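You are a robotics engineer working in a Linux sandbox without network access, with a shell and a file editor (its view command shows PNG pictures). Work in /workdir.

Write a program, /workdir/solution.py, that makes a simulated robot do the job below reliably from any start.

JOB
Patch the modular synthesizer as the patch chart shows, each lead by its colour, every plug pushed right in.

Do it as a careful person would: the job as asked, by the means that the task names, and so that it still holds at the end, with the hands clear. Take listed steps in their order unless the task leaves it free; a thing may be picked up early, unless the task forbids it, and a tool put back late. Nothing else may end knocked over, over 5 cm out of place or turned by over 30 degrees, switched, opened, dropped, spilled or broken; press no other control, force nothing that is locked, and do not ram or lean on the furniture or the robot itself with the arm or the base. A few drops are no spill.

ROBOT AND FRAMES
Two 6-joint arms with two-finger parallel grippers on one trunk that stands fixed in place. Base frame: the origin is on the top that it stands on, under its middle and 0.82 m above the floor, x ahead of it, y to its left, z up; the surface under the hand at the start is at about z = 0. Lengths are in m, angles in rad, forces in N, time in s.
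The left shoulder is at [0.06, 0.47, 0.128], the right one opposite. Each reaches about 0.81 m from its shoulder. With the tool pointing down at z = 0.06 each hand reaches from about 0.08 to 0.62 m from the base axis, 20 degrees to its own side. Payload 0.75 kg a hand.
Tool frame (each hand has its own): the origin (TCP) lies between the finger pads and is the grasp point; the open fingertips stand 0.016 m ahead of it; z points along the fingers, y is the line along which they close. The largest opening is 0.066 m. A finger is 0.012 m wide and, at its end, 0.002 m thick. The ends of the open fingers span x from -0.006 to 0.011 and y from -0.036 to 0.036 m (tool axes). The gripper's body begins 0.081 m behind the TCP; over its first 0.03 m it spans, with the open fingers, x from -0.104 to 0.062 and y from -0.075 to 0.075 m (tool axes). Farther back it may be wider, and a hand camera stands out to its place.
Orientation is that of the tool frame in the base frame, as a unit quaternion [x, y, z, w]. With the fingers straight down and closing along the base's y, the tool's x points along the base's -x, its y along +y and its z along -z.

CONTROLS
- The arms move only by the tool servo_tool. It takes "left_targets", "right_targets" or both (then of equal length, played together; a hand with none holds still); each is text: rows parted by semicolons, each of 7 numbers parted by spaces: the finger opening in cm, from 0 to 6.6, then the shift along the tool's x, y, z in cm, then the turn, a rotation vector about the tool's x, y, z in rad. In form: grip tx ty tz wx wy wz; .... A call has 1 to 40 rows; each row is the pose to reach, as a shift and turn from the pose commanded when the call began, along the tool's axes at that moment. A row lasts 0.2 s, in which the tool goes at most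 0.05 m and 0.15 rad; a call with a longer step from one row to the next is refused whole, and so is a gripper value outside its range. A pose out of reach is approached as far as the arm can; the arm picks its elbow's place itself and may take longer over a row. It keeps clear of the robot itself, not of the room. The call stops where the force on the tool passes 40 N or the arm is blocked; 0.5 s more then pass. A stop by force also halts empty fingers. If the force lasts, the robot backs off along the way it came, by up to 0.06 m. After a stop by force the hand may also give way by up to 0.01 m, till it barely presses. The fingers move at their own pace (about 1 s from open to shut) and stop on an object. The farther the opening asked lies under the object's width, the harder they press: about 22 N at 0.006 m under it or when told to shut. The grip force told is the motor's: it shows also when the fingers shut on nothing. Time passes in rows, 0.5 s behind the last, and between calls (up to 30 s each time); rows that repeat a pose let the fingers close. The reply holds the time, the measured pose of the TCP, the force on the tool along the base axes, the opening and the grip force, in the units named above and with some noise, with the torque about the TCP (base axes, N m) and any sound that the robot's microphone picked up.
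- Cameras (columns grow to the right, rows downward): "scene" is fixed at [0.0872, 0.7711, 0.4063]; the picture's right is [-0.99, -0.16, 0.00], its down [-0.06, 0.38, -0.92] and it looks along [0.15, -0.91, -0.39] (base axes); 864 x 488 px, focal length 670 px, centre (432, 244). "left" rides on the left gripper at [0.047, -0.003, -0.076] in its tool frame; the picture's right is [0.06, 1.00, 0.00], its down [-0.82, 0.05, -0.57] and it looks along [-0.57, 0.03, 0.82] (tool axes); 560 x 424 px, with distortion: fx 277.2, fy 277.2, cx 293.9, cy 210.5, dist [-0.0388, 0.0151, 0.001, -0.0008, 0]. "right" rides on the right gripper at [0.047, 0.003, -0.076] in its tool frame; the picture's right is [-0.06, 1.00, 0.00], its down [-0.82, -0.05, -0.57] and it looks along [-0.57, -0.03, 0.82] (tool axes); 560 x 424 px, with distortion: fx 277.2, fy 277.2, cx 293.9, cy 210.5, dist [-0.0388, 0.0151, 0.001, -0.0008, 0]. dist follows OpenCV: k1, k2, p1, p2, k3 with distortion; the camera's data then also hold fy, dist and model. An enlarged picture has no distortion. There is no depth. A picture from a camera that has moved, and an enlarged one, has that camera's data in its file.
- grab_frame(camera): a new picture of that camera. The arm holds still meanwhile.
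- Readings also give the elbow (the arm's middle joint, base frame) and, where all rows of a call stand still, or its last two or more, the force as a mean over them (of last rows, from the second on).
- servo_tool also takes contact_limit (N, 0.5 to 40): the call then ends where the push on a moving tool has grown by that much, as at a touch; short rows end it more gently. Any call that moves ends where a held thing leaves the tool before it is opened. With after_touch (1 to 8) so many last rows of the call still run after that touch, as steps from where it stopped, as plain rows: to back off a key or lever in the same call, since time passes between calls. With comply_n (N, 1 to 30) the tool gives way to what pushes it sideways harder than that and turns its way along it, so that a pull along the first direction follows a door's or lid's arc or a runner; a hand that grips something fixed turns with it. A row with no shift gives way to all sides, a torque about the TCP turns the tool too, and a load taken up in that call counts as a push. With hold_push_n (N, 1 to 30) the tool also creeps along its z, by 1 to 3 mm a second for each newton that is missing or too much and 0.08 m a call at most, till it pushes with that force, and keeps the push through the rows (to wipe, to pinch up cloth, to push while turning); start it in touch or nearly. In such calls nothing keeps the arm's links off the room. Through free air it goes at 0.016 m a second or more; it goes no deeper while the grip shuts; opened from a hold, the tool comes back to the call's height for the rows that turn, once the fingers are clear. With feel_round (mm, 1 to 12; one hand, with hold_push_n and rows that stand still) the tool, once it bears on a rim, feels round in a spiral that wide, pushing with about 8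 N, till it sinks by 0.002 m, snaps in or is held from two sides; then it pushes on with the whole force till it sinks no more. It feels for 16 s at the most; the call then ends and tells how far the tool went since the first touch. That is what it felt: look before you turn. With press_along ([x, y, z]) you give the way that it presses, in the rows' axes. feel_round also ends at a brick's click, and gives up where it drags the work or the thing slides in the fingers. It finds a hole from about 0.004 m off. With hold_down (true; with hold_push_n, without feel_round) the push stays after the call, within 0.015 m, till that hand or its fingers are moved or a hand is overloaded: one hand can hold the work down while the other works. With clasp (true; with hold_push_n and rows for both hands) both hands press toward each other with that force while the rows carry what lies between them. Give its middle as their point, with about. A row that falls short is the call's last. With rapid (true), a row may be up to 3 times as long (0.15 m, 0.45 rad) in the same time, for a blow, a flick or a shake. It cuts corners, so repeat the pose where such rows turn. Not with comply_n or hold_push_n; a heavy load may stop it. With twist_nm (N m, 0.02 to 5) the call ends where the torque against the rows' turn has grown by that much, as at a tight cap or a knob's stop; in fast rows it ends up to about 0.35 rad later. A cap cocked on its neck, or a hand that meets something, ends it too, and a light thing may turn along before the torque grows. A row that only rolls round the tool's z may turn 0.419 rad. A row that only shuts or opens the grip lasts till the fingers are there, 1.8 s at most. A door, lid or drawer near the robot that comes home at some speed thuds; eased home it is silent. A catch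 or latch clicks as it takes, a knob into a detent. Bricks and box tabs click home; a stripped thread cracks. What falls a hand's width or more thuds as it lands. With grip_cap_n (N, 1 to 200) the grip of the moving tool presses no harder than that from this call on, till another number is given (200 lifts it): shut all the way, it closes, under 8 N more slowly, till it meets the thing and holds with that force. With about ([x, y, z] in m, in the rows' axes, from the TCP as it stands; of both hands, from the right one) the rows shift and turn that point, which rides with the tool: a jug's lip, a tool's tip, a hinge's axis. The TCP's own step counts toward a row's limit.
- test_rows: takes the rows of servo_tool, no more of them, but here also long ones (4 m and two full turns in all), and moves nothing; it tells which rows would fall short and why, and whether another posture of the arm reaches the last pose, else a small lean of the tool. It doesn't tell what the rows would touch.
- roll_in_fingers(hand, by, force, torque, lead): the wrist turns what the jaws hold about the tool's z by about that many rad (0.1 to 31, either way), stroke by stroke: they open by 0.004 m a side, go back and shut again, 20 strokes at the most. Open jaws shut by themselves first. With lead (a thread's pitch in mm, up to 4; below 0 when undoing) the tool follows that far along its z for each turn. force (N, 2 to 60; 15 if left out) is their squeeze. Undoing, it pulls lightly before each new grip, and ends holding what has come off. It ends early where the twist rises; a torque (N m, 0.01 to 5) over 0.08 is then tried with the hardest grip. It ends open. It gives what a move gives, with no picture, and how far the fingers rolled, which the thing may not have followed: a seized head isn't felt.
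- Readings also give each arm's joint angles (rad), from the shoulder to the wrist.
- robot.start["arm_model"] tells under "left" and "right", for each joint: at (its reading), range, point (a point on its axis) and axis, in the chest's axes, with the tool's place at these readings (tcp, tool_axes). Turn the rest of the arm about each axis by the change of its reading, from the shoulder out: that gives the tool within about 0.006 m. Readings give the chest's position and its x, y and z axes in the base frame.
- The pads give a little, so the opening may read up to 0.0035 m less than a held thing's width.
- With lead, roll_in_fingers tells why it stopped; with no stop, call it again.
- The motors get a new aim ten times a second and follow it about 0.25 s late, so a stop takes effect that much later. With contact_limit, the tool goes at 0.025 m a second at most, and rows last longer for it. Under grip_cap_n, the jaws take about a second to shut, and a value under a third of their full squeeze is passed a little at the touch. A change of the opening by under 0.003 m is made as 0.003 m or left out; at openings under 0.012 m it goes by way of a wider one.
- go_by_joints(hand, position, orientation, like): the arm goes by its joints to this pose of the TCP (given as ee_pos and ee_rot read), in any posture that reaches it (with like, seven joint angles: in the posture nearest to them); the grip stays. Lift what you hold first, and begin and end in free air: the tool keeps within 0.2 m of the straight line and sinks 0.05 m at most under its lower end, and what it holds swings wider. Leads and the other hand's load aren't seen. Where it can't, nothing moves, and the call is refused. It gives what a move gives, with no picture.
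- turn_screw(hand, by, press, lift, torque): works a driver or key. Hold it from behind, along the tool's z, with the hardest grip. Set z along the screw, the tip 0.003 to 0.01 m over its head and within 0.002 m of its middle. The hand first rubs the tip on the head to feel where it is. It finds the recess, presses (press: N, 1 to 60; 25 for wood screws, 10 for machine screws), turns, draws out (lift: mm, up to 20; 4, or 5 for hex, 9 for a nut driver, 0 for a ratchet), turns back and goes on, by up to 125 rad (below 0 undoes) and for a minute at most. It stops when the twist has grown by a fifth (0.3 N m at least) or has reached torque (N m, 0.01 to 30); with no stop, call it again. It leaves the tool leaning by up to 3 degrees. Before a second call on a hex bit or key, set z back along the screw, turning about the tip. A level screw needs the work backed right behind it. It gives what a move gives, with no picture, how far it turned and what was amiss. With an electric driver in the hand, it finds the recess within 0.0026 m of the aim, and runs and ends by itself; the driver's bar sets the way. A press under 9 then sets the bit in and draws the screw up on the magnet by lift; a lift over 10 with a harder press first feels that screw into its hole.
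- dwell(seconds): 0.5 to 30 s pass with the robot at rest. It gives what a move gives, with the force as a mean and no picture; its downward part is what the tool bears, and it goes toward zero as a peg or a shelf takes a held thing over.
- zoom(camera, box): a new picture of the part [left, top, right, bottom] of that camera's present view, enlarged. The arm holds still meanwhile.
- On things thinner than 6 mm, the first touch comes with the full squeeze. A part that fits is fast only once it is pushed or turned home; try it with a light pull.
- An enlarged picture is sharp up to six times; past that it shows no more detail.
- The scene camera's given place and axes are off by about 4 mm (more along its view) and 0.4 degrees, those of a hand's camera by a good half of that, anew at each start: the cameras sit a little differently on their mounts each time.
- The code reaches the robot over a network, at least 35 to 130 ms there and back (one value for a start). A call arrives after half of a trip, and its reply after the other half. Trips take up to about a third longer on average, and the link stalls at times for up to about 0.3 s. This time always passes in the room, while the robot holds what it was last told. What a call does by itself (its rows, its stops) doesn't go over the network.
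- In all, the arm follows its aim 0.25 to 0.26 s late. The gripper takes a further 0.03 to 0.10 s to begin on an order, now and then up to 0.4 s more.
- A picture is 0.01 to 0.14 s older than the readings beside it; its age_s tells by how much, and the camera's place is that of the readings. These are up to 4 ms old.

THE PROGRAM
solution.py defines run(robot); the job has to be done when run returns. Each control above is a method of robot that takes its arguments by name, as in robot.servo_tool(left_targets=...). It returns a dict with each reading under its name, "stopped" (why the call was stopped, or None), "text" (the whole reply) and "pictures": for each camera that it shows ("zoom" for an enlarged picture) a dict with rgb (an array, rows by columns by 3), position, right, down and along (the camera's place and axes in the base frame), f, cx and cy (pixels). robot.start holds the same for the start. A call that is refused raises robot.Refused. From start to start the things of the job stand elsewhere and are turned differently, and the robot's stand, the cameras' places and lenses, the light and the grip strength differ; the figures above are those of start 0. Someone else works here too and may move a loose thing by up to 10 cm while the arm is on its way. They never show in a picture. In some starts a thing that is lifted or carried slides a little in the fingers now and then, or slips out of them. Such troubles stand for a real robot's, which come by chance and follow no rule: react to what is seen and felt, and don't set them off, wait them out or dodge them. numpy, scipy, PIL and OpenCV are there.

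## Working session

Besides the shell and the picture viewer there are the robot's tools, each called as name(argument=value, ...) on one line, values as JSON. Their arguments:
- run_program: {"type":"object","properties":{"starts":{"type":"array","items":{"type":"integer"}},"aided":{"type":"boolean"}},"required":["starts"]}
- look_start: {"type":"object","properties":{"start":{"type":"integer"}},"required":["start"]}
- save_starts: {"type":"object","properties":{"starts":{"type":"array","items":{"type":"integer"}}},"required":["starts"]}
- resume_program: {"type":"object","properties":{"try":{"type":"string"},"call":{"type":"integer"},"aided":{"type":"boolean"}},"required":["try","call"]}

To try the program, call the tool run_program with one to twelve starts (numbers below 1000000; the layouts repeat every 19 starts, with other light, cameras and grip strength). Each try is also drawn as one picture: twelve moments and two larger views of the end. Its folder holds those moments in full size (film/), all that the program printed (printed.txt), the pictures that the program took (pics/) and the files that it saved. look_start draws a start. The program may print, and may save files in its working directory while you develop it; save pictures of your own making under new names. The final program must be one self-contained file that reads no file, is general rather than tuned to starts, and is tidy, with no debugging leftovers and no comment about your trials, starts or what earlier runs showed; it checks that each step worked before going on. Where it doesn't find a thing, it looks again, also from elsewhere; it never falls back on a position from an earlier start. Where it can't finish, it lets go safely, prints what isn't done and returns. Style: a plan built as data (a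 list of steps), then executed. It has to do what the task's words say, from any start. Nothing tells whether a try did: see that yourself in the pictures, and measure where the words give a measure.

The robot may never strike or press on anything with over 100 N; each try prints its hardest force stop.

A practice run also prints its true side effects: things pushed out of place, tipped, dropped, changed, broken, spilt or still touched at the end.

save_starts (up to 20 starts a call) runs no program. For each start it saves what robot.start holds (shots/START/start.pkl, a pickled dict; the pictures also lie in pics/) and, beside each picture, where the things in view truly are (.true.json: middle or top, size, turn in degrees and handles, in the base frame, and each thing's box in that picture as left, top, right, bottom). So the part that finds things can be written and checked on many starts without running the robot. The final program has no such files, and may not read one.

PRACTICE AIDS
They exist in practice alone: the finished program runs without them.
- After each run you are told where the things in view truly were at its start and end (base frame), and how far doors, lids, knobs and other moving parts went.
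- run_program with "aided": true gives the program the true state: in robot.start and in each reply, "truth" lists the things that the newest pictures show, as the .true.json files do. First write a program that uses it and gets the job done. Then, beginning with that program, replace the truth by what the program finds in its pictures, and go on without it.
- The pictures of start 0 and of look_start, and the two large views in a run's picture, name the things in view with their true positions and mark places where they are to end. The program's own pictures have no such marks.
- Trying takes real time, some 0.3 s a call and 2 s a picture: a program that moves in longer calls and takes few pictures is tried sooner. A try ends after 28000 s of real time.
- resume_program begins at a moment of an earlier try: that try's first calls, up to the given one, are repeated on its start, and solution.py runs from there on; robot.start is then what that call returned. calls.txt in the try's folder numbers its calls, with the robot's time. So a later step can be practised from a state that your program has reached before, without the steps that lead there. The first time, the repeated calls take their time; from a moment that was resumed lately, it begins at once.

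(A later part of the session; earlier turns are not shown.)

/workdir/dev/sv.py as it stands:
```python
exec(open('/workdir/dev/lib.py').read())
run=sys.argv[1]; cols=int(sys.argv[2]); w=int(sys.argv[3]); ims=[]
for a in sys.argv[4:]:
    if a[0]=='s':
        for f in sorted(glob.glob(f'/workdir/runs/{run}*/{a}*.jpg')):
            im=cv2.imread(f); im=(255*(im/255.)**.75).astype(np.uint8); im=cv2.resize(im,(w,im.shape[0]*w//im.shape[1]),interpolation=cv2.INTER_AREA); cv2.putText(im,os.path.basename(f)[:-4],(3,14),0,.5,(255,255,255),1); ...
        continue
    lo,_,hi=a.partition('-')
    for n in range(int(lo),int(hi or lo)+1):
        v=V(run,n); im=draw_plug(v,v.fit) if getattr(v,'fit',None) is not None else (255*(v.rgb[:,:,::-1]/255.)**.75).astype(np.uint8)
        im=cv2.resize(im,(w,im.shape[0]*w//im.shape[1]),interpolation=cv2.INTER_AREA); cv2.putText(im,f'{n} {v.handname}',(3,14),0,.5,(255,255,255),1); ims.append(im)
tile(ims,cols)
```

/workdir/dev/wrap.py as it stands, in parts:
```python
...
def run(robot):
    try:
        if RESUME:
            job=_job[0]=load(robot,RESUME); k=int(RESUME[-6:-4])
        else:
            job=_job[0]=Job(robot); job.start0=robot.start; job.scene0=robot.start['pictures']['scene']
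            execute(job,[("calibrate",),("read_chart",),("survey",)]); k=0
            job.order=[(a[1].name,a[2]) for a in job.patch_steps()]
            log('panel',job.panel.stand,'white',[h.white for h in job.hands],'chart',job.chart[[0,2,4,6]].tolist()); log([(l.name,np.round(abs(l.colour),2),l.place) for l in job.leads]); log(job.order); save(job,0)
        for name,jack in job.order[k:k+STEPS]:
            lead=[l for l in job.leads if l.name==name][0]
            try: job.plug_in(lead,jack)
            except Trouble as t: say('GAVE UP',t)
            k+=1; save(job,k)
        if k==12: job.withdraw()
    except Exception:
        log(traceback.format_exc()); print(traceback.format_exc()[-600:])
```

run_program(starts=[0,7,2,5])

```text
start 0: the program ran to its end; ended at 2113 s after 1445 calls; force stops 0; side effects: none; picture: runs/021_start0/film.png
truly, at the start (base frame, m): red patch lead middle [0.176, 0.257, 0.01]; red plug middle [0.161, 0.162, 0.013], turned 98.0 degrees; red plug middle [0.205, 0.165, 0.013], turned 59.0 degrees; yellow patch lead middle [0.219, -0.338, 0.01]; yellow plug middle [0.19, -0.246, 0.013], turned 110.0 degrees; blue patch lead middle [0.268, 0.264, 0.01]; blue plug middle [0.253, 0.168, 0.013], turned 153.0 degrees; blue plug middle [0.297, 0.172, 0.013], turned 52.0 degrees; green patch lead middle [0.311, -0.332, 0.01]; green plug middle [0.282, -0.24, 0.013], turned 100.0 degrees; green plug middle [0.326, -0.236, 0.013], turned 106.0 degrees; purple patch lead middle [0.36, 0.27, 0.01]; purple plug middle [0.345, 0.175, 0.013], turned 101.0 degrees; purple plug middle [0.388, 0.178, 0.013], turned 143.0 degrees; orange patch lead middle [0.402, -0.325, 0.01]; orange plug middle [0.374, -0.233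, 0.013], turned 110.0 degrees
truly, at the end (base frame, m): red patch lead middle [0.319, 0.087, 0.112]; red plug middle [0.283, 0.038, 0.064], turned -146.0 degrees; red plug middle [0.28, 0.086, 0.064], turned -171.0 degrees; yellow patch lead middle [0.291, 0.041, 0.107]; yellow plug middle [0.286, -0.01, 0.064], turned -82.0 degrees; yellow plug middle [0.246, 0.083, 0.064], turned -5.0 degrees; blue patch lead middle [0.265, -0.044, 0.096]; blue plug middle [0.215, 0.033, 0.064], turned 45.0 degrees; blue plug middle [0.29, -0.058, 0.064], turned -99.0 degrees; green patch lead middle [0.299, -0.088, 0.09]; green plug middle [0.253, -0.013, 0.064], turned 29.0 degrees; green plug middle [0.263, -0.156, 0.064], turned -114.0 degrees; purple patch lead middle [0.288, -0.12, 0.087]; purple plug middle [0.259, -0.108, 0.064], turned -27.0 degrees; purple plug middle [0.256, -0.06, 0.064], turned 167.0 degrees; orange patch lead middle [0.264, -0.103, 0.117]
purple lead, jack (4, 1): the hands find no way to meet; trying again
purple lead, jack (4, 1): the hands find no way to meet; trying again
purple lead, jack (4, 1): the hands find no way to meet; trying again
purple lead, jack (4, 1): the right hand was stopped: stopped in row 4 (right hand): the held thing left the tool; the commanded pose is now the measured one; trying again
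orange lead, jack (3, 2): the orange plug is no longer where it was seen; trying again
orange lead, jack (3, 2): the orange plug is no longer where it was seen; trying again
orange lead, jack (3, 2): the plug has shifted in the fingers; trying again
red lead, jack (1, 0): the plug has shifted in the fingers; trying again
yellow lead, jack (2, 0): the yellow plug can't be made out in the left hand; trying again
yellow lead, jack (0, 1): the hands find no way to meet; trying again
yellow lead, jack (0, 1): the hands find no way to meet; trying again
yellow lead, jack (0, 1): the hands find no way to meet; trying again
green lead, jack (5, 1): the green plug can't be made out in the right hand; trying again
blue lead, jack (1, 2): the pin doesn't find jack (1, 2); trying again
blue lead, jack (3, 0): the blue plug is not seen to be home in jack (3, 0); trying again

start 7: the program ran to its end; ended at 1846 s after 1278 calls; force stops 1, the hardest at 40 N; side effects: none; picture: runs/021_start7/film.png
truly, at the start (base frame, m): red patch lead middle [0.262, 0.133, 0.01]; red plug middle [0.24, 0.039, 0.013], turned 95.0 degrees; red plug middle [0.284, 0.039, 0.013], turned 53.0 degrees; yellow patch lead middle [0.259, -0.464, 0.01]; yellow plug middle [0.238, -0.37, 0.013], turned 107.0 degrees; yellow plug middle [0.282, -0.371, 0.013], turned 129.0 degrees; blue patch lead middle [0.354, 0.132, 0.01]; blue plug middle [0.332, 0.038, 0.013], turned 150.0 degrees; blue plug middle [0.376, 0.038, 0.013], turned 46.0 degrees; green patch lead middle [0.351, -0.465, 0.01]; green plug middle [0.33, -0.371, 0.013], turned 95.0 degrees; green plug middle [0.374, -0.371, 0.013], turned 98.0 degrees; purple patch lead middle [0.446, 0.132, 0.01];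 purple plug middle [0.424, 0.038, 0.013], turned 96.0 degrees; purple plug middle [0.468, 0.038, 0.013], turned 137.0 degrees; orange patch lead middle [0.443, -0.465, 0.01]
truly, at the end (base frame, m): red patch lead middle [0.401, -0.16, 0.15]; red plug middle [0.388, -0.158, 0.064], turned -55.0 degrees; red plug middle [0.4, -0.112, 0.065], turned 16.0 degrees; yellow patch lead middle [0.308, -0.28, 0.085]; yellow plug middle [0.184, -0.305, 0.012], turned 37.0 degrees; yellow plug middle [0.376, -0.205, 0.064], turned -161.0 degrees; blue patch lead middle [0.35, -0.191, 0.139]; blue plug middle [0.322, -0.142, 0.064], turned -46.0 degrees; blue plug middle [0.364, -0.251, 0.064], turned -82.0 degrees; green patch lead middle [0.338, -0.258, 0.095]; green plug middle [0.343, -0.196, 0.064], turned 120.0 degrees; green plug middle [0.308, -0.336, 0.064], turned 24.0 degrees; purple patch lead middle [0.325, -0.27, 0.098]; purple plug middle [0.332, -0.243, 0.064], turned 162.0 degrees; purple plug middle [0.32, -0.29, 0.064], turned 82.0 degrees; orange patch lead middle [0.318, -0.311, 0.085]
ain
purple lead, jack (4, 1): jack (4, 1) has no plug in it; trying again
purple lead, jack (4, 1): the right hand has no plug in its fingers; trying again
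purple lead, jack (4, 1): the hands find no way to meet; trying again
purple lead, jack (4, 1): the hands find no way to meet; trying again
purple lead, jack (4, 1): the hands find no way to meet; trying again
orange lead, jack (3, 2): the hands find no way to meet; trying again
orange lead, jack (3, 2): the hands find no way to meet; trying again
orange lead, jack (3, 2): the hands find no way to meet; trying again
orange lead, jack (3, 2): the plug has shifted in the fingers; trying again
orange lead, jack (3, 2): the right hand was stopped: stopped in row 1 (left hand): the held thing left the tool; the commanded pose is now the measured one; trying again
orange lead, jack (3, 2): the hands find no way to meet; trying again
orange lead, jack (3, 2): the hands find no way to meet; trying again
orange lead, jack (3, 2): the hands find no way to meet; trying again
GAVE UP the orange lead is not home in jack (3, 2)
yellow lead, jack (2, 0): the synthesizer is not where it was; trying again
yellow lead, jack (0, 1): the right hand was stopped: stopped in row 7 (right hand): the arm was blocked; the commanded pose is now the measured one; trying again
yellow lead, jack (0, 1): the right hand was stopped: stopped in row 5 (right hand): the arm was blocked; the commanded pose is now the measured one; trying again
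yellow lead, jack (0, 1): the right hand was stopped: stopped in row 6 (right hand): the arm was blocked; the commanded pose is now the measured one; trying again
yellow lead, jack (0, 1): the right hand was stopped: stopped in row 6 (right hand): the arm was blocked; the commanded pose is now the measured one; trying again
yellow lead, jack (0, 1): the right hand was stopped: stopped in row 7 (right hand): the force on the tool passed its limit at 40 N (the readings are from after the stop); the commanded pose is now the measured one; trying again
yellow lead, jack (0, 1): the right hand was stopped: stopped in row 6 (right hand): the arm was blocked; the commanded pose is now the measured one; trying again
yellow lead, jack (0, 1): the right hand was stopped: stopped in row 6 (right hand): the arm was blocked; the commanded pose is now the measured one; trying again
yellow lead, jack (0, 1): the right hand has no plug in its fingers; trying again
GAVE UP the yellow lead is not home in jack (0, 1)

start 2: the program ran to its end; ended at 2205 s after 1650 calls; force stops 0; side effects: none; picture: runs/021_start2/film.png
truly, at the start (base frame, m): red patch lead middle [0.21, 0.31, 0.01]; red plug middle [0.189, 0.216, 0.013], turned 96.0 degrees; red plug middle [0.233, 0.216, 0.013], turned 54.0 degrees; yellow patch lead middle [0.215, -0.287, 0.01]; yellow plug middle [0.192, -0.193, 0.013], turned 108.0 degrees; yellow plug middle [0.236, -0.193, 0.013], turned 129.0 degrees; blue patch lead middle [0.302, 0.311, 0.01]; blue plug middle [0.281, 0.217, 0.013], turned 150.0 degrees; blue plug middle [0.325, 0.217, 0.013], turned 47.0 degrees; green patch lead middle [0.307, -0.286, 0.01]; green plug middle [0.284, -0.192, 0.013], turned 95.0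 degrees; green plug middle [0.328, -0.192, 0.013], turned 97.0 degrees; purple patch lead middle [0.394, 0.312, 0.01]; purple plug middle [0.373, 0.218, 0.013], turned 98.0 degrees; purple plug middle [0.417, 0.218, 0.013], turned 138.0 degrees; orange patch lead middle [0.399, -0.285, 0.01]
truly, at the end (base frame, m): red patch lead middle [0.255, 0.068, 0.131]; red plug middle [0.228, 0.03, 0.064], turned 173.0 degrees; red plug middle [0.207, 0.072, 0.064], turned -170.0 degrees; yellow patch lead middle [0.228, 0.068, 0.114]; yellow plug middle [0.25, -0.013, 0.064], turned 136.0 degrees; yellow plug middle [0.176, 0.057, 0.064], turned 75.0 degrees; blue patch lead middle [0.237, -0.039, 0.092]; blue plug middle [0.168, -0.001, 0.065], turned -165.0 degrees; blue plug middle [0.272, -0.056, 0.064], turned -175.0 degrees; green patch lead middle [0.209, -0.112, 0.112]; green plug middle [0.219, -0.029, 0.064], turned -126.0 degrees; green plug middle [0.284, -0.157, 0.064], turned 130.0 degrees; purple patch lead middle [0.289, -0.067, 0.08]; purple plug middle [0.263, -0.114, 0.064], turned -160.0 degrees; purple plug middle [0.241, -0.072, 0.064], turned 166.0 degrees; orange patch lead middle [0.286, -0.082, 0.105]
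purple lead, jack (4, 1): the purple plug is not seen to be home in jack (4, 1); trying again
green lead, jack (5, 1): the plug has shifted in the fingers; trying again
green lead, jack (5, 1): the green plug can't be made out in the right hand; trying again
green lead, jack (2, 1): the plug has shifted in the fingers; trying again
green lead, jack (2, 1): the plug has shifted in the fingers; trying again
blue lead, jack (1, 2): the left hand has no plug in its fingers; trying again
blue lead, jack (1, 2): the pin doesn't find jack (1, 2); trying again
blue lead, jack (1, 2): the pin doesn't find jack (1, 2); trying again
blue lead, jack (3, 0): the right hand has no plug in its fingers; trying again
blue lead, jack (3, 0): the plug has shifted in the fingers; trying again
blue lead, jack (3, 0): the plug has shifted in the fingers; trying again
blue lead, jack (3, 0): the pin doesn't find jack (3, 0); trying again
blue lead, jack (3, 0): the pin doesn't find jack (3, 0); trying again
blue lead, jack (3, 0): the pin doesn't find jack (3, 0); trying again
blue lead, jack (3, 0): the pin doesn't find jack (3, 0); trying again

start 5: the program ran to its end; ended at 2730 s after 1901 calls; force stops 3, the hardest at 54 N; side effects: none; picture: runs/021_start5/film.png
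truly, at the start (base frame, m): red patch lead middle [0.231, 0.251, 0.01]; red plug middle [0.215, 0.156, 0.013], turned 98.0 degrees; red plug middle [0.259, 0.159, 0.013], turned 58.0 degrees; yellow patch lead middle [0.272, -0.344, 0.01]; yellow plug middle [0.243, -0.252, 0.013], turned 112.0 degrees; yellow plug middle [0.287, -0.249, 0.013], turned 134.0 degrees; blue patch lead middle [0.322, 0.258, 0.01]; blue plug middle [0.307, 0.162, 0.013], turned 153.0 degrees; blue plug middle [0.351, 0.166, 0.013], turned 51.0 degrees; green patch lead middle [0.363, -0.338, 0.01]; green plug middle [0.335, -0.246, 0.013], turned 98.0 degrees; green plug middle [0.379, -0.243, 0.013], turned 105.0 degrees; purple patch lead middle [0.414, 0.264, 0.01]; purple plug middle [0.399, 0.169, 0.013], turned 103.0 degrees; purple plug middle [0.443, 0.172, 0.013], turned 142.0 degrees; orange patch lead middle [0.455, -0.331, 0.01]
truly, at the end (base frame, m): red patch lead middle [0.386, 0.06, 0.115]; red plug middle [0.353, 0.007, 0.064], turned -126.0 degrees; red plug middle [0.341, 0.053, 0.064], turned 18.0 degrees; yellow patch lead middle [0.269, -0.007, 0.057]; yellow plug middle [0.335, -0.118, 0.059], turned -137.0 degrees; yellow plug middle [0.308, 0.045, 0.064], turned 152.0 degrees; blue patch lead middle [0.353, -0.024, 0.119]; blue plug middle [0.377, -0.086, 0.064], turned -76.0 degrees; blue plug middle [0.287, -0.011, 0.064], turned 170.0 degrees; green patch lead middle [0.382, -0.116, 0.088]; green plug middle [0.368, -0.188, 0.064], turned -157.0 degrees; green plug middle [0.332, -0.048, 0.064], turned -107.0 degrees; purple patch lead middle [0.14, -0.092, 0.01]; purple plug middle [0.181, -0.001, 0.005], turned -53.0 degrees; purple plug middle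 [0.199, -0.072, 0.005], turned -9.0 degrees; orange patch lead middle [0.37, -0.155, 0.094]
purple lead, jack (4, 1): the hands find no way to meet; trying again
purple lead, jack (4, 1): the hands find no way to meet; trying again
purple lead, jack (4, 1): the hands find no way to meet; trying again
orange lead, jack (3, 2): the left hand was stopped: stopped in row 14 (left hand): the arm was blocked; the commanded pose is now the measured one; trying again
orange lead, jack (3, 2): the orange plug is not seen to be home in jack (3, 2); trying again
orange lead, jack (3, 2): the orange plug is not seen to be home in jack (3, 2); trying again
yellow lead, jack (0, 1): the plug has shifted in the fingers; trying again
yellow lead, jack (0, 1): servo_tool was refused: row 1 steps farther than a row can; nothing moved; trying again
green lead, jack (5, 1): the left hand was stopped: stopped in row 18 (left hand): the arm was blocked; the commanded pose is now the measured one; trying again
green lead, jack (5, 1): the left hand was stopped: stopped in row 7 (left hand): the arm was blocked; the commanded pose is now the measured one; trying again
green lead, jack (5, 1): the right hand was stopped: stopped in row 5 (right hand): the force on the tool passed its limit at 54 N (the readings are from after the stop); the commanded pose is now the measured one; trying again
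green lead, jack (5, 1): the pin doesn't find jack (5, 1); trying again
green lead, jack (5, 1): the pin doesn't find jack (5, 1); trying again
green lead, jack (5, 1): the pin doesn't find jack (5, 1); trying again
green lead, jack (5, 1): the pin doesn't find jack (5, 1); trying again
green lead, jack (2, 1): the right hand was stopped: stopped in row 6 (right hand): the force on the tool passed its limit at 41 N (the readings are from after the stop); the commanded pose is now the measured one; trying again
green lead, jack (2, 1): the right hand was stopped: stopped in row 2 (right hand): the force on the tool passed its limit at 41 N (the readings are from after the stop); the commanded pose is now the measured one; trying again
blue lead, jack (3, 0): the hands find no way to meet; trying again
blue lead, jack (3, 0): the hands find no way to meet; trying again
blue lead, jack (3, 0): the hands find no way to meet; trying again
```

```bash
cd /workdir; ls runs | tail -4
```

```text
021_start0
021_start2
021_start5
021_start7
```

```bash
cd /workdir; for s in 0 2 5 7; do echo == $s; grep "SAY\|check_panel\|STATE\|find_panel\|REPLY\|Trace\|Error" runs/021_start$s/log.txt | awk '/check_panel/{k=$4$5$6$7$8; if(k==p)next; p=k} {print}' | sed 's/; the commanded pose is now the measured one//; s/; trying again//; s/ lead,jack//' | cut -c1-150; done
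```

```text
== 0
[82 139s] STATE 0 call 82
[128 210s]  check_panel (True,[276.6,-37.8,57.9])
[151 231s] STATE 1 call 151
[201 331s] SAY purple (4,1): the hands find no way to meet
[201 331s] SAY purple (4,1): the hands find no way to meet
[201 331s] SAY purple (4,1): the hands find no way to meet
[203 338s] REPLY stopped in row 4 (right hand): the held thing left the tool ['stopped in row 4 (right hand): the held thing left the tool; the comman
[204 339s] SAY purple (4,1): the right hand was stopped: stopped in row 4 (right hand): the held thing left the tool
[303 475s] STATE 2 call 303
[407 606s] STATE 3 call 407
[419 627s] SAY orange (3,2): the orange plug is no longer where it was seen
[440 666s] SAY orange (3,2): the orange plug is no longer where it was seen
[477 724s] SAY orange (3,2): the plug has shifted in the fingers
[553 830s] STATE 4 call 553
[630 940s] STATE 5 call 630
[667 1003s] SAY red (1,0): the plug has shifted in the fingers
[746 1108s] STATE 6 call 746
[852 1267s] SAY yellow (2,0): the yellow plug can't be made out in the left hand
[863 1288s] STATE 7 call 863
[890 1338s] SAY yellow (0,1): the hands find no way to meet
[890 1338s] SAY yellow (0,1): the hands find no way to meet
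[890 1338s] SAY yellow (0,1): the hands find no way to meet
[977 1475s] STATE 8 call 977
[1065 1599s] SAY green (5,1): the green plug can't be made out in the right hand
[1075 1616s] STATE 9 call 1075
[1143 1707s] STATE 10 call 1143
[1242 1840s] SAY blue (1,2): the pin doesn't find jack (1,2)
[1268 1864s] STATE 11 call 1268
[1391 2044s] SAY blue (3,0): the blue plug is not seen to be home in jack (3,0)
[1441 2100s] STATE 12 call 1441
== 2
[72 108s] STATE 0 call 72
[124 188s]  check_panel (True,[288.2,11., 4.7])
[148 210s] STATE 1 call 148
[236 326s] SAY purple (4,1): the purple plug is not seen to be home in jack (4,1)
[290 382s] STATE 2 call 290
[365 480s] STATE 3 call 365
[440 580s] STATE 4 call 440
[521 684s] STATE 5 call 521
[622 821s] STATE 6 call 622
[702 933s] STATE 7 call 702
[740 984s] REPLY None ['heard: thud']
[777 1022s] STATE 8 call 777
[808 1063s] SAY green (5,1): the plug has shifted in the fingers
[865 1155s] SAY green (5,1): the green plug can't be made out in the right hand
[901 1196s] STATE 9 call 901
[936 1252s] SAY green (2,1): the plug has shifted in the fingers
[948 1270s] SAY green (2,1): the plug has shifted in the fingers
[1006 1345s] STATE 10 call 1006
[1029 1382s] SAY blue (1,2): the left hand has no plug in its fingers
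[1120 1500s] SAY blue (1,2): the pin doesn't find jack (1,2)
[1171 1563s] SAY blue (1,2): the pin doesn't find jack (1,2)
[1204 1597s] STATE 11 call 1204
[1244 1667s] SAY blue (3,0): the right hand has no plug in its fingers
[1258 1689s] SAY blue (3,0): the plug has shifted in the fingers
[1272 1719s] SAY blue (3,0): the plug has shifted in the fingers
[1382 1869s] SAY blue (3,0): the pin doesn't find jack (3,0)
[1433 1929s] SAY blue (3,0): the pin doesn't find jack (3,0)
[1480 1982s] SAY blue (3,0): the pin doesn't find jack (3,0)
[1555 2089s] find_panel
[1558 2094s]  check_panel (False,[246.8,-42.7,464. ])
[1563 2103s] find_panel
[1566 2108s]  check_panel (False,[246.7,-42.8,463.6])
[1571 2115s]  check_panel (True,[246.7,-42.8,463.6])
[1617 2164s] SAY blue (3,0): the pin doesn't find jack (3,0)
[1647 2193s] STATE 12 call 1647
== 5
[79 137s] STATE 0 call 79
[131 225s]  check_panel (True,[327.4,-41.8,64.5])
[164 261s] STATE 1 call 164
[255 446s] SAY purple (4,1): the hands find no way to meet
[255 446s] SAY purple (4,1): the hands find no way to meet
[255 446s] SAY purple (4,1): the hands find no way to meet
[334 553s] STATE 2 call 334
[434 687s] STATE 3 call 434
[475 744s] REPLY stopped in row 14 (left hand): the arm was blocked ['stops so far: 1','stopped in row 14 (left hand): the arm was blocked; the comman
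[476 745s] SAY orange (3,2): the left hand was stopped: stopped in row 14 (left hand): the arm was blocked
[557 848s] SAY orange (3,2): the orange plug is not seen to be home in jack (3,2)
[596 901s] SAY orange (3,2): the orange plug is not seen to be home in jack (3,2)
[633 956s] STATE 4 call 633
[727 1092s] STATE 5 call 727
[780 1162s] STATE 6 call 780
[862 1283s] STATE 7 call 862
[901 1349s] SAY yellow (0,1): the plug has shifted in the fingers
[974 1455s] SAY yellow (0,1): servo_tool was refused: row 1 steps farther than a row can; nothing moved
[1028 1522s] STATE 8 call 1028
[1074 1598s] REPLY stopped in row 18 (left hand): the arm was blocked ['stops so far: 2','stopped in row 18 (left hand): the arm was blocked; the comm
[1075 1599s] SAY green (5,1): the left hand was stopped: stopped in row 18 (left hand): the arm was blocked
[1079 1604s] REPLY stopped in row 7 (left hand): the arm was blocked ['stops so far: 3','stopped in row 7 (left hand): the arm was blocked; the comman
[1080 1605s] SAY green (5,1): the left hand was stopped: stopped in row 7 (left hand): the arm was blocked
[1095 1626s] REPLY stopped in row 5 (right hand): the force on the tool passed its limit at 54 N (the readings are from after the stop) ['stops so far
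[1096 1627s] SAY green (5,1): the right hand was stopped: stopped in row 5 (right hand): the force on the tool passed its limit at 54 N (the readings 
[1198 1789s] find_panel
[1201 1792s]  check_panel (False,[356.2,-68.3,248. ])
[1207 1805s]  check_panel (True,[356.2,-68.3,248. ])
[1255 1862s] SAY green (5,1): the pin doesn't find jack (5,1)
[1315 1932s] SAY green (5,1): the pin doesn't find jack (5,1)
[1360 1982s] SAY green (5,1): the pin doesn't find jack (5,1)
[1480 2141s] SAY green (5,1): the pin doesn't find jack (5,1)
[1524 2187s] STATE 9 call 1524
[1545 2227s] REPLY stopped in row 6 (right hand): the force on the tool passed its limit at 41 N (the readings are from after the stop) ['stops so far
[1546 2228s] SAY green (2,1): the right hand was stopped: stopped in row 6 (right hand): the force on the tool passed its limit at 41 N (the readings 
[1569 2265s] REPLY stopped in row 2 (right hand): the force on the tool passed its limit at 41 N (the readings are from after the stop) ['stops so far
[1570 2266s] SAY green (2,1): the right hand was stopped: stopped in row 2 (right hand): the force on the tool passed its limit at 41 N (the readings 
[1641 2367s] find_panel
[1645 2377s]  check_panel (False,[356.6,-67.5,249.6])
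[1651 2389s] find_panel
[1655 2396s]  check_panel (False,[356.3,-67.5,248.4])
[1660 2403s]  check_panel (True,[356.3,-67.5,248.4])
[1687 2429s] STATE 10 call 1687
[1776 2554s] STATE 11 call 1776
[1800 2590s] SAY blue (3,0): the hands find no way to meet
[1803 2593s] SAY blue (3,0): the hands find no way to meet
[1806 2597s] SAY blue (3,0): the hands find no way to meet
[1896 2716s] STATE 12 call 1896
== 7
[78 133s] STATE 0 call 78
[132 221s]  check_panel (True,[ 331.4,-168.7, -9.1])
[162 248s] STATE 1 call 162
[228 350s] SAY purple (4,1): the purple plug can't be made out in the right hand
[237 361s] find_panel
[242 371s] SAY purple (4,1): jack (4,1) has no plug in it
[267 416s] SAY purple (4,1): the right hand has no plug in its fingers
[291 446s] SAY purple (4,1): the hands find no way to meet
[291 446s] SAY purple (4,1): the hands find no way to meet
[291 446s] SAY purple (4,1): the hands find no way to meet
[362 551s]  check_panel (True,[ 331.4,-168.6, -9.4])
[389 576s] STATE 2 call 389
[483 698s] STATE 3 call 483
[506 733s] SAY orange (3,2): the hands find no way to meet
[506 733s] SAY orange (3,2): the hands find no way to meet
[506 733s] SAY orange (3,2): the hands find no way to meet
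[550 803s] SAY orange (3,2): the plug has shifted in the fingers
[567 827s] REPLY stopped in row 1 (left hand): the held thing left the tool ['stopped in row 1 (left hand): the held thing left the tool; the commande
[568 828s] SAY orange (3,2): the right hand was stopped: stopped in row 1 (left hand): the held thing left the tool
[595 864s] SAY orange (3,2): the hands find no way to meet
[595 864s] SAY orange (3,2): the hands find no way to meet
[595 864s] SAY orange (3,2): the hands find no way to meet
[600 874s] SAY GAVE UP the orange lead is not home in jack (3,2)
[600 874s] STATE 4 call 600
[679 994s] STATE 5 call 679
[755 1093s] STATE 6 call 755
[819 1190s] find_panel
[823 1197s]  check_panel (False,[ 331.8,-170., -7.7])
[829 1207s] find_panel
[833 1215s]  check_panel (False,[ 331.1,-169.4, -8.8])
[839 1227s] find_panel
[843 1236s]  check_panel (False,[ 331.1,-168.9, -9.6])
[843 1236s] SAY yellow (2,0): the synthesizer is not where it was
[849 1247s]  check_panel (True,[ 331.1,-168.9, -9.6])
[878 1275s] STATE 7 call 878
[879 1278s] REPLY stopped in row 7 (right hand): the arm was blocked ['stops so far: 1','stopped in row 7 (right hand): the arm was blocked; the comma
[880 1279s] SAY yellow (0,1): the right hand was stopped: stopped in row 7 (right hand): the arm was blocked
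[881 1282s] REPLY stopped in row 5 (right hand): the arm was blocked ['stops so far: 2','stopped in row 5 (right hand): the arm was blocked; the comma
[882 1282s] SAY yellow (0,1): the right hand was stopped: stopped in row 5 (right hand): the arm was blocked
[883 1285s] REPLY stopped in row 6 (right hand): the arm was blocked ['stops so far: 3','stopped in row 6 (right hand): the arm was blocked; the comma
[884 1286s] SAY yellow (0,1): the right hand was stopped: stopped in row 6 (right hand): the arm was blocked
[885 1288s] REPLY stopped in row 6 (right hand): the arm was blocked ['stops so far: 4','stopped in row 6 (right hand): the arm was blocked; the comma
[886 1289s] SAY yellow (0,1): the right hand was stopped: stopped in row 6 (right hand): the arm was blocked
[887 1292s] REPLY stopped in row 7 (right hand): the force on the tool passed its limit at 40 N (the readings are from after the stop) ['stops so far:
[888 1293s] SAY yellow (0,1): the right hand was stopped: stopped in row 7 (right hand): the force on the tool passed its limit at 40 N (the readings 
[889 1296s] REPLY stopped in row 6 (right hand): the arm was blocked ['stops so far: 6,the hardest at 40 N','stopped in row 6 (right hand): the arm wa
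[890 1297s] SAY yellow (0,1): the right hand was stopped: stopped in row 6 (right hand): the arm was blocked
[891 1300s] REPLY stopped in row 6 (right hand): the arm was blocked ['stops so far: 7,the hardest at 40 N','stopped in row 6 (right hand): the arm wa
[892 1300s] SAY yellow (0,1): the right hand was stopped: stopped in row 6 (right hand): the arm was blocked
[915 1341s] SAY yellow (0,1): the right hand has no plug in its fingers
[918 1344s] SAY GAVE UP the yellow lead is not home in jack (0,1)
[918 1344s] STATE 8 call 918
[985 1438s] find_panel
[989 1447s]  check_panel (False,[ 350.7,-226.9,-247.2])
[995 1458s]  check_panel (True,[ 350.7,-226.9,-247.2])
[1016 1476s] STATE 9 call 1016
[1106 1597s] STATE 10 call 1106
[1187 1712s] STATE 11 call 1187
[1275 1833s] STATE 12 call 1275
```

```bash
cd /workdir; awk '/STATE 6/,/STATE 8/' runs/021_start7/log.txt | grep -v "REPLY\|fit_held\|jack_views" | cut -c1-160 | head -60; ls runs/021_start7/s0[789]*; python3 dev/sv.py 021_start7 3 520 s07 s08 s09
```

```text
[755 1093s] STATE 6 call 755
[755 1093s] plug_in yellow (2,0)
[755 1093s] pick_up yellow (2,0)
[755 1093s] locate yellow
[761 1103s]  search yellow [132,133] [[231.0,-362.0,13.0],[0.0,1.0,-0.0],0.89),[274.0,-363.0,17.0],[0.0,1.0,0.1],0.87)]
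[761 1103s]  grasp left None {'left': inf,'right': (0.5)}
[761 1103s]  grasp left None {'left': inf,'right': (0.5)}
[761 1103s]  grasp right ((1.7),'[16.3 0. 11.5][90. 0.]',(0.024),'right') {'left': inf,'right': (0.5)}
[761 1103s]  grasp right ((1.6),'[16.3 0. 11.5][90. 0.]',(0.024),'right') {'left': inf,'right': (0.5)}
[768 1116s]  measure [134,135] ([ 274.6,-363.2, 12.7],[ 0.01,1.,-0.06],'d',[ 0.2,-0.5,-4.5],[0.92,0.92])
[768 1116s]  grasp right ((1.5),'[16.3 0. 11.5][90. 0.]',(0.024),'right') {'left': inf,'right': (0.5)}
[775 1125s]  close_on ('right','[16.3 0. 11.5][90. 0.]','w',0.0089,'at',[ 274.4,-378.1, 25.1],'z',[ 0.,-0.06,-1. ],'err',[-0.1,0.6,-0.1])
[777 1126s] hand_over right right yellow (2,0)
[785 1139s]  measure [136,137] ([ 333.7,-150.5,160.3],[0.44,0.73,0.53],'d',[0.6,0.2,1.5],[0.88,0.7 ])
[790 1145s]  close_on ('left','[10.6 0. 15.8][-120.  0.]','w',0.0022,'at',[ 334.9,-136.,172. ],'z',[ 0.55,-0.55,-0.63],'err',[ 1.1,0.1,-0.6])
[794 1149s] hand_over left right yellow (2,0)
[802 1159s]  measure [138,139] ([ 257.1,-186.,171.8],[ 0.1,0.96,-0.25],'d',[-0.3,-0.8,2.2],[0.97,0.87])
[806 1164s]  close_on ('right','[ 8.8 0. 23.3][25. 0.]','w',0.0085,'at',[ 255.8,-210.1,179.6],'z',[-0.14,0.81,-0.56],'err',[ 0.1,-0.4,0.2])
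[810 1168s] set_plug right yellow (2,0)
[819 1190s] find_panel
[823 1197s]  check_panel (False,[ 331.8,-170., -7.7])
[829 1207s] find_panel
[833 1215s]  check_panel (False,[ 331.1,-169.4, -8.8])
[839 1227s] find_panel
[843 1236s]  check_panel (False,[ 331.1,-168.9, -9.6])
[843 1236s] SAY yellow lead,jack (2,0): the synthesizer is not where it was; trying again
[843 1236s] recover yellow (2,0)
[843 1236s] set_plug right yellow (2,0)
[849 1247s]  check_panel (True,[ 331.1,-168.9, -9.6])
[853 1249s]  measure [147,148] ([ 344.6,-146.5, 71.5],[-0.01,-0.01,-1. ],'d',[-1.,-0.1,-2.5],[0.73,0.71])
[863 1264s]  sink [ 345.3 -144.9  57.9] [ 344.9 -145.7  52.3]
[865 1266s]  push ((5.0),[-1.0,0.3,7.2]
[865 1266s]  enter (True,(5.0),[-1.0,0.3,7.2],'x',[ 0.08,0.91,-0.42])
[868 1270s]  push ((-1.4),[5.2,8.2,17.5]
[871 1270s]  measure [149,150] ([ 345.6,-144.9, 53.8],[ 0.01,0.,-1. ],'d',[0.2,0.8,0.4],[0.7,0.79])
[877 1275s]  measure [151,152] ([ 345.7,-145.3, 53.8],[ 0.01,-0.,-1. ],'d',[ 0.1,-0.4,-0.1],[0.98,0.78])
[878 1275s] STATE 7 call 878
[878 1275s] plug_in yellow (0,1)
[878 1275s] pick_up yellow (0,1)
[878 1275s] locate yellow
[880 1279s] SAY yellow lead,jack (0,1): the right hand was stopped: stopped in row 7 (right hand): the arm was blocked; the commanded pose is now the measured o
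[880 1279s] recover yellow (0,1)
[880 1279s] pick_up yellow (0,1)
[880 1279s] locate yellow
[882 1282s] SAY yellow lead,jack (0,1): the right hand was stopped: stopped in row 5 (right hand): the arm was blocked; the commanded pose is now the measured o
[882 1282s] recover yellow (0,1)
[882 1282s] pick_up yellow (0,1)
[882 1282s] locate yellow
[884 1286s] SAY yellow lead,jack (0,1): the right hand was stopped: stopped in row 6 (right hand): the arm was blocked; the commanded pose is now the measured o
[884 1286s] recover yellow (0,1)
[884 1286s] pick_up yellow (0,1)
[884 1286s] locate yellow
[886 1289s] SAY yellow lead,jack (0,1): the right hand was stopped: stopped in row 6 (right hand): the arm was blocked; the commanded pose is now the measured o
[886 1289s] recover yellow (0,1)
[886 1289s] pick_up yellow (0,1)
[886 1289s] locate yellow
[888 1293s] SAY yellow lead,jack (0,1): the right hand was stopped: stopped in row 7 (right hand): the force on the tool passed its limit at 40 N (the readings 
[888 1293s] recover yellow (0,1)
[888 1293s] pick_up yellow (0,1)
[888 1293s] locate yellow
runs/021_start7/s0706_pick_up.jpg
runs/021_start7/s0726_hand_over.jpg
runs/021_start7/s0755_set_plug.jpg
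runs/021_start7/s0777_pick_up.jpg
runs/021_start7/s0794_hand_over.jpg
runs/021_start7/s0810_hand_over.jpg
runs/021_start7/s0878_set_plug.jpg
runs/021_start7/s0945_pick_up.jpg
runs/021_start7/s0963_hand_over.jpg
runs/021_start7/s0980_hand_over.jpg
```

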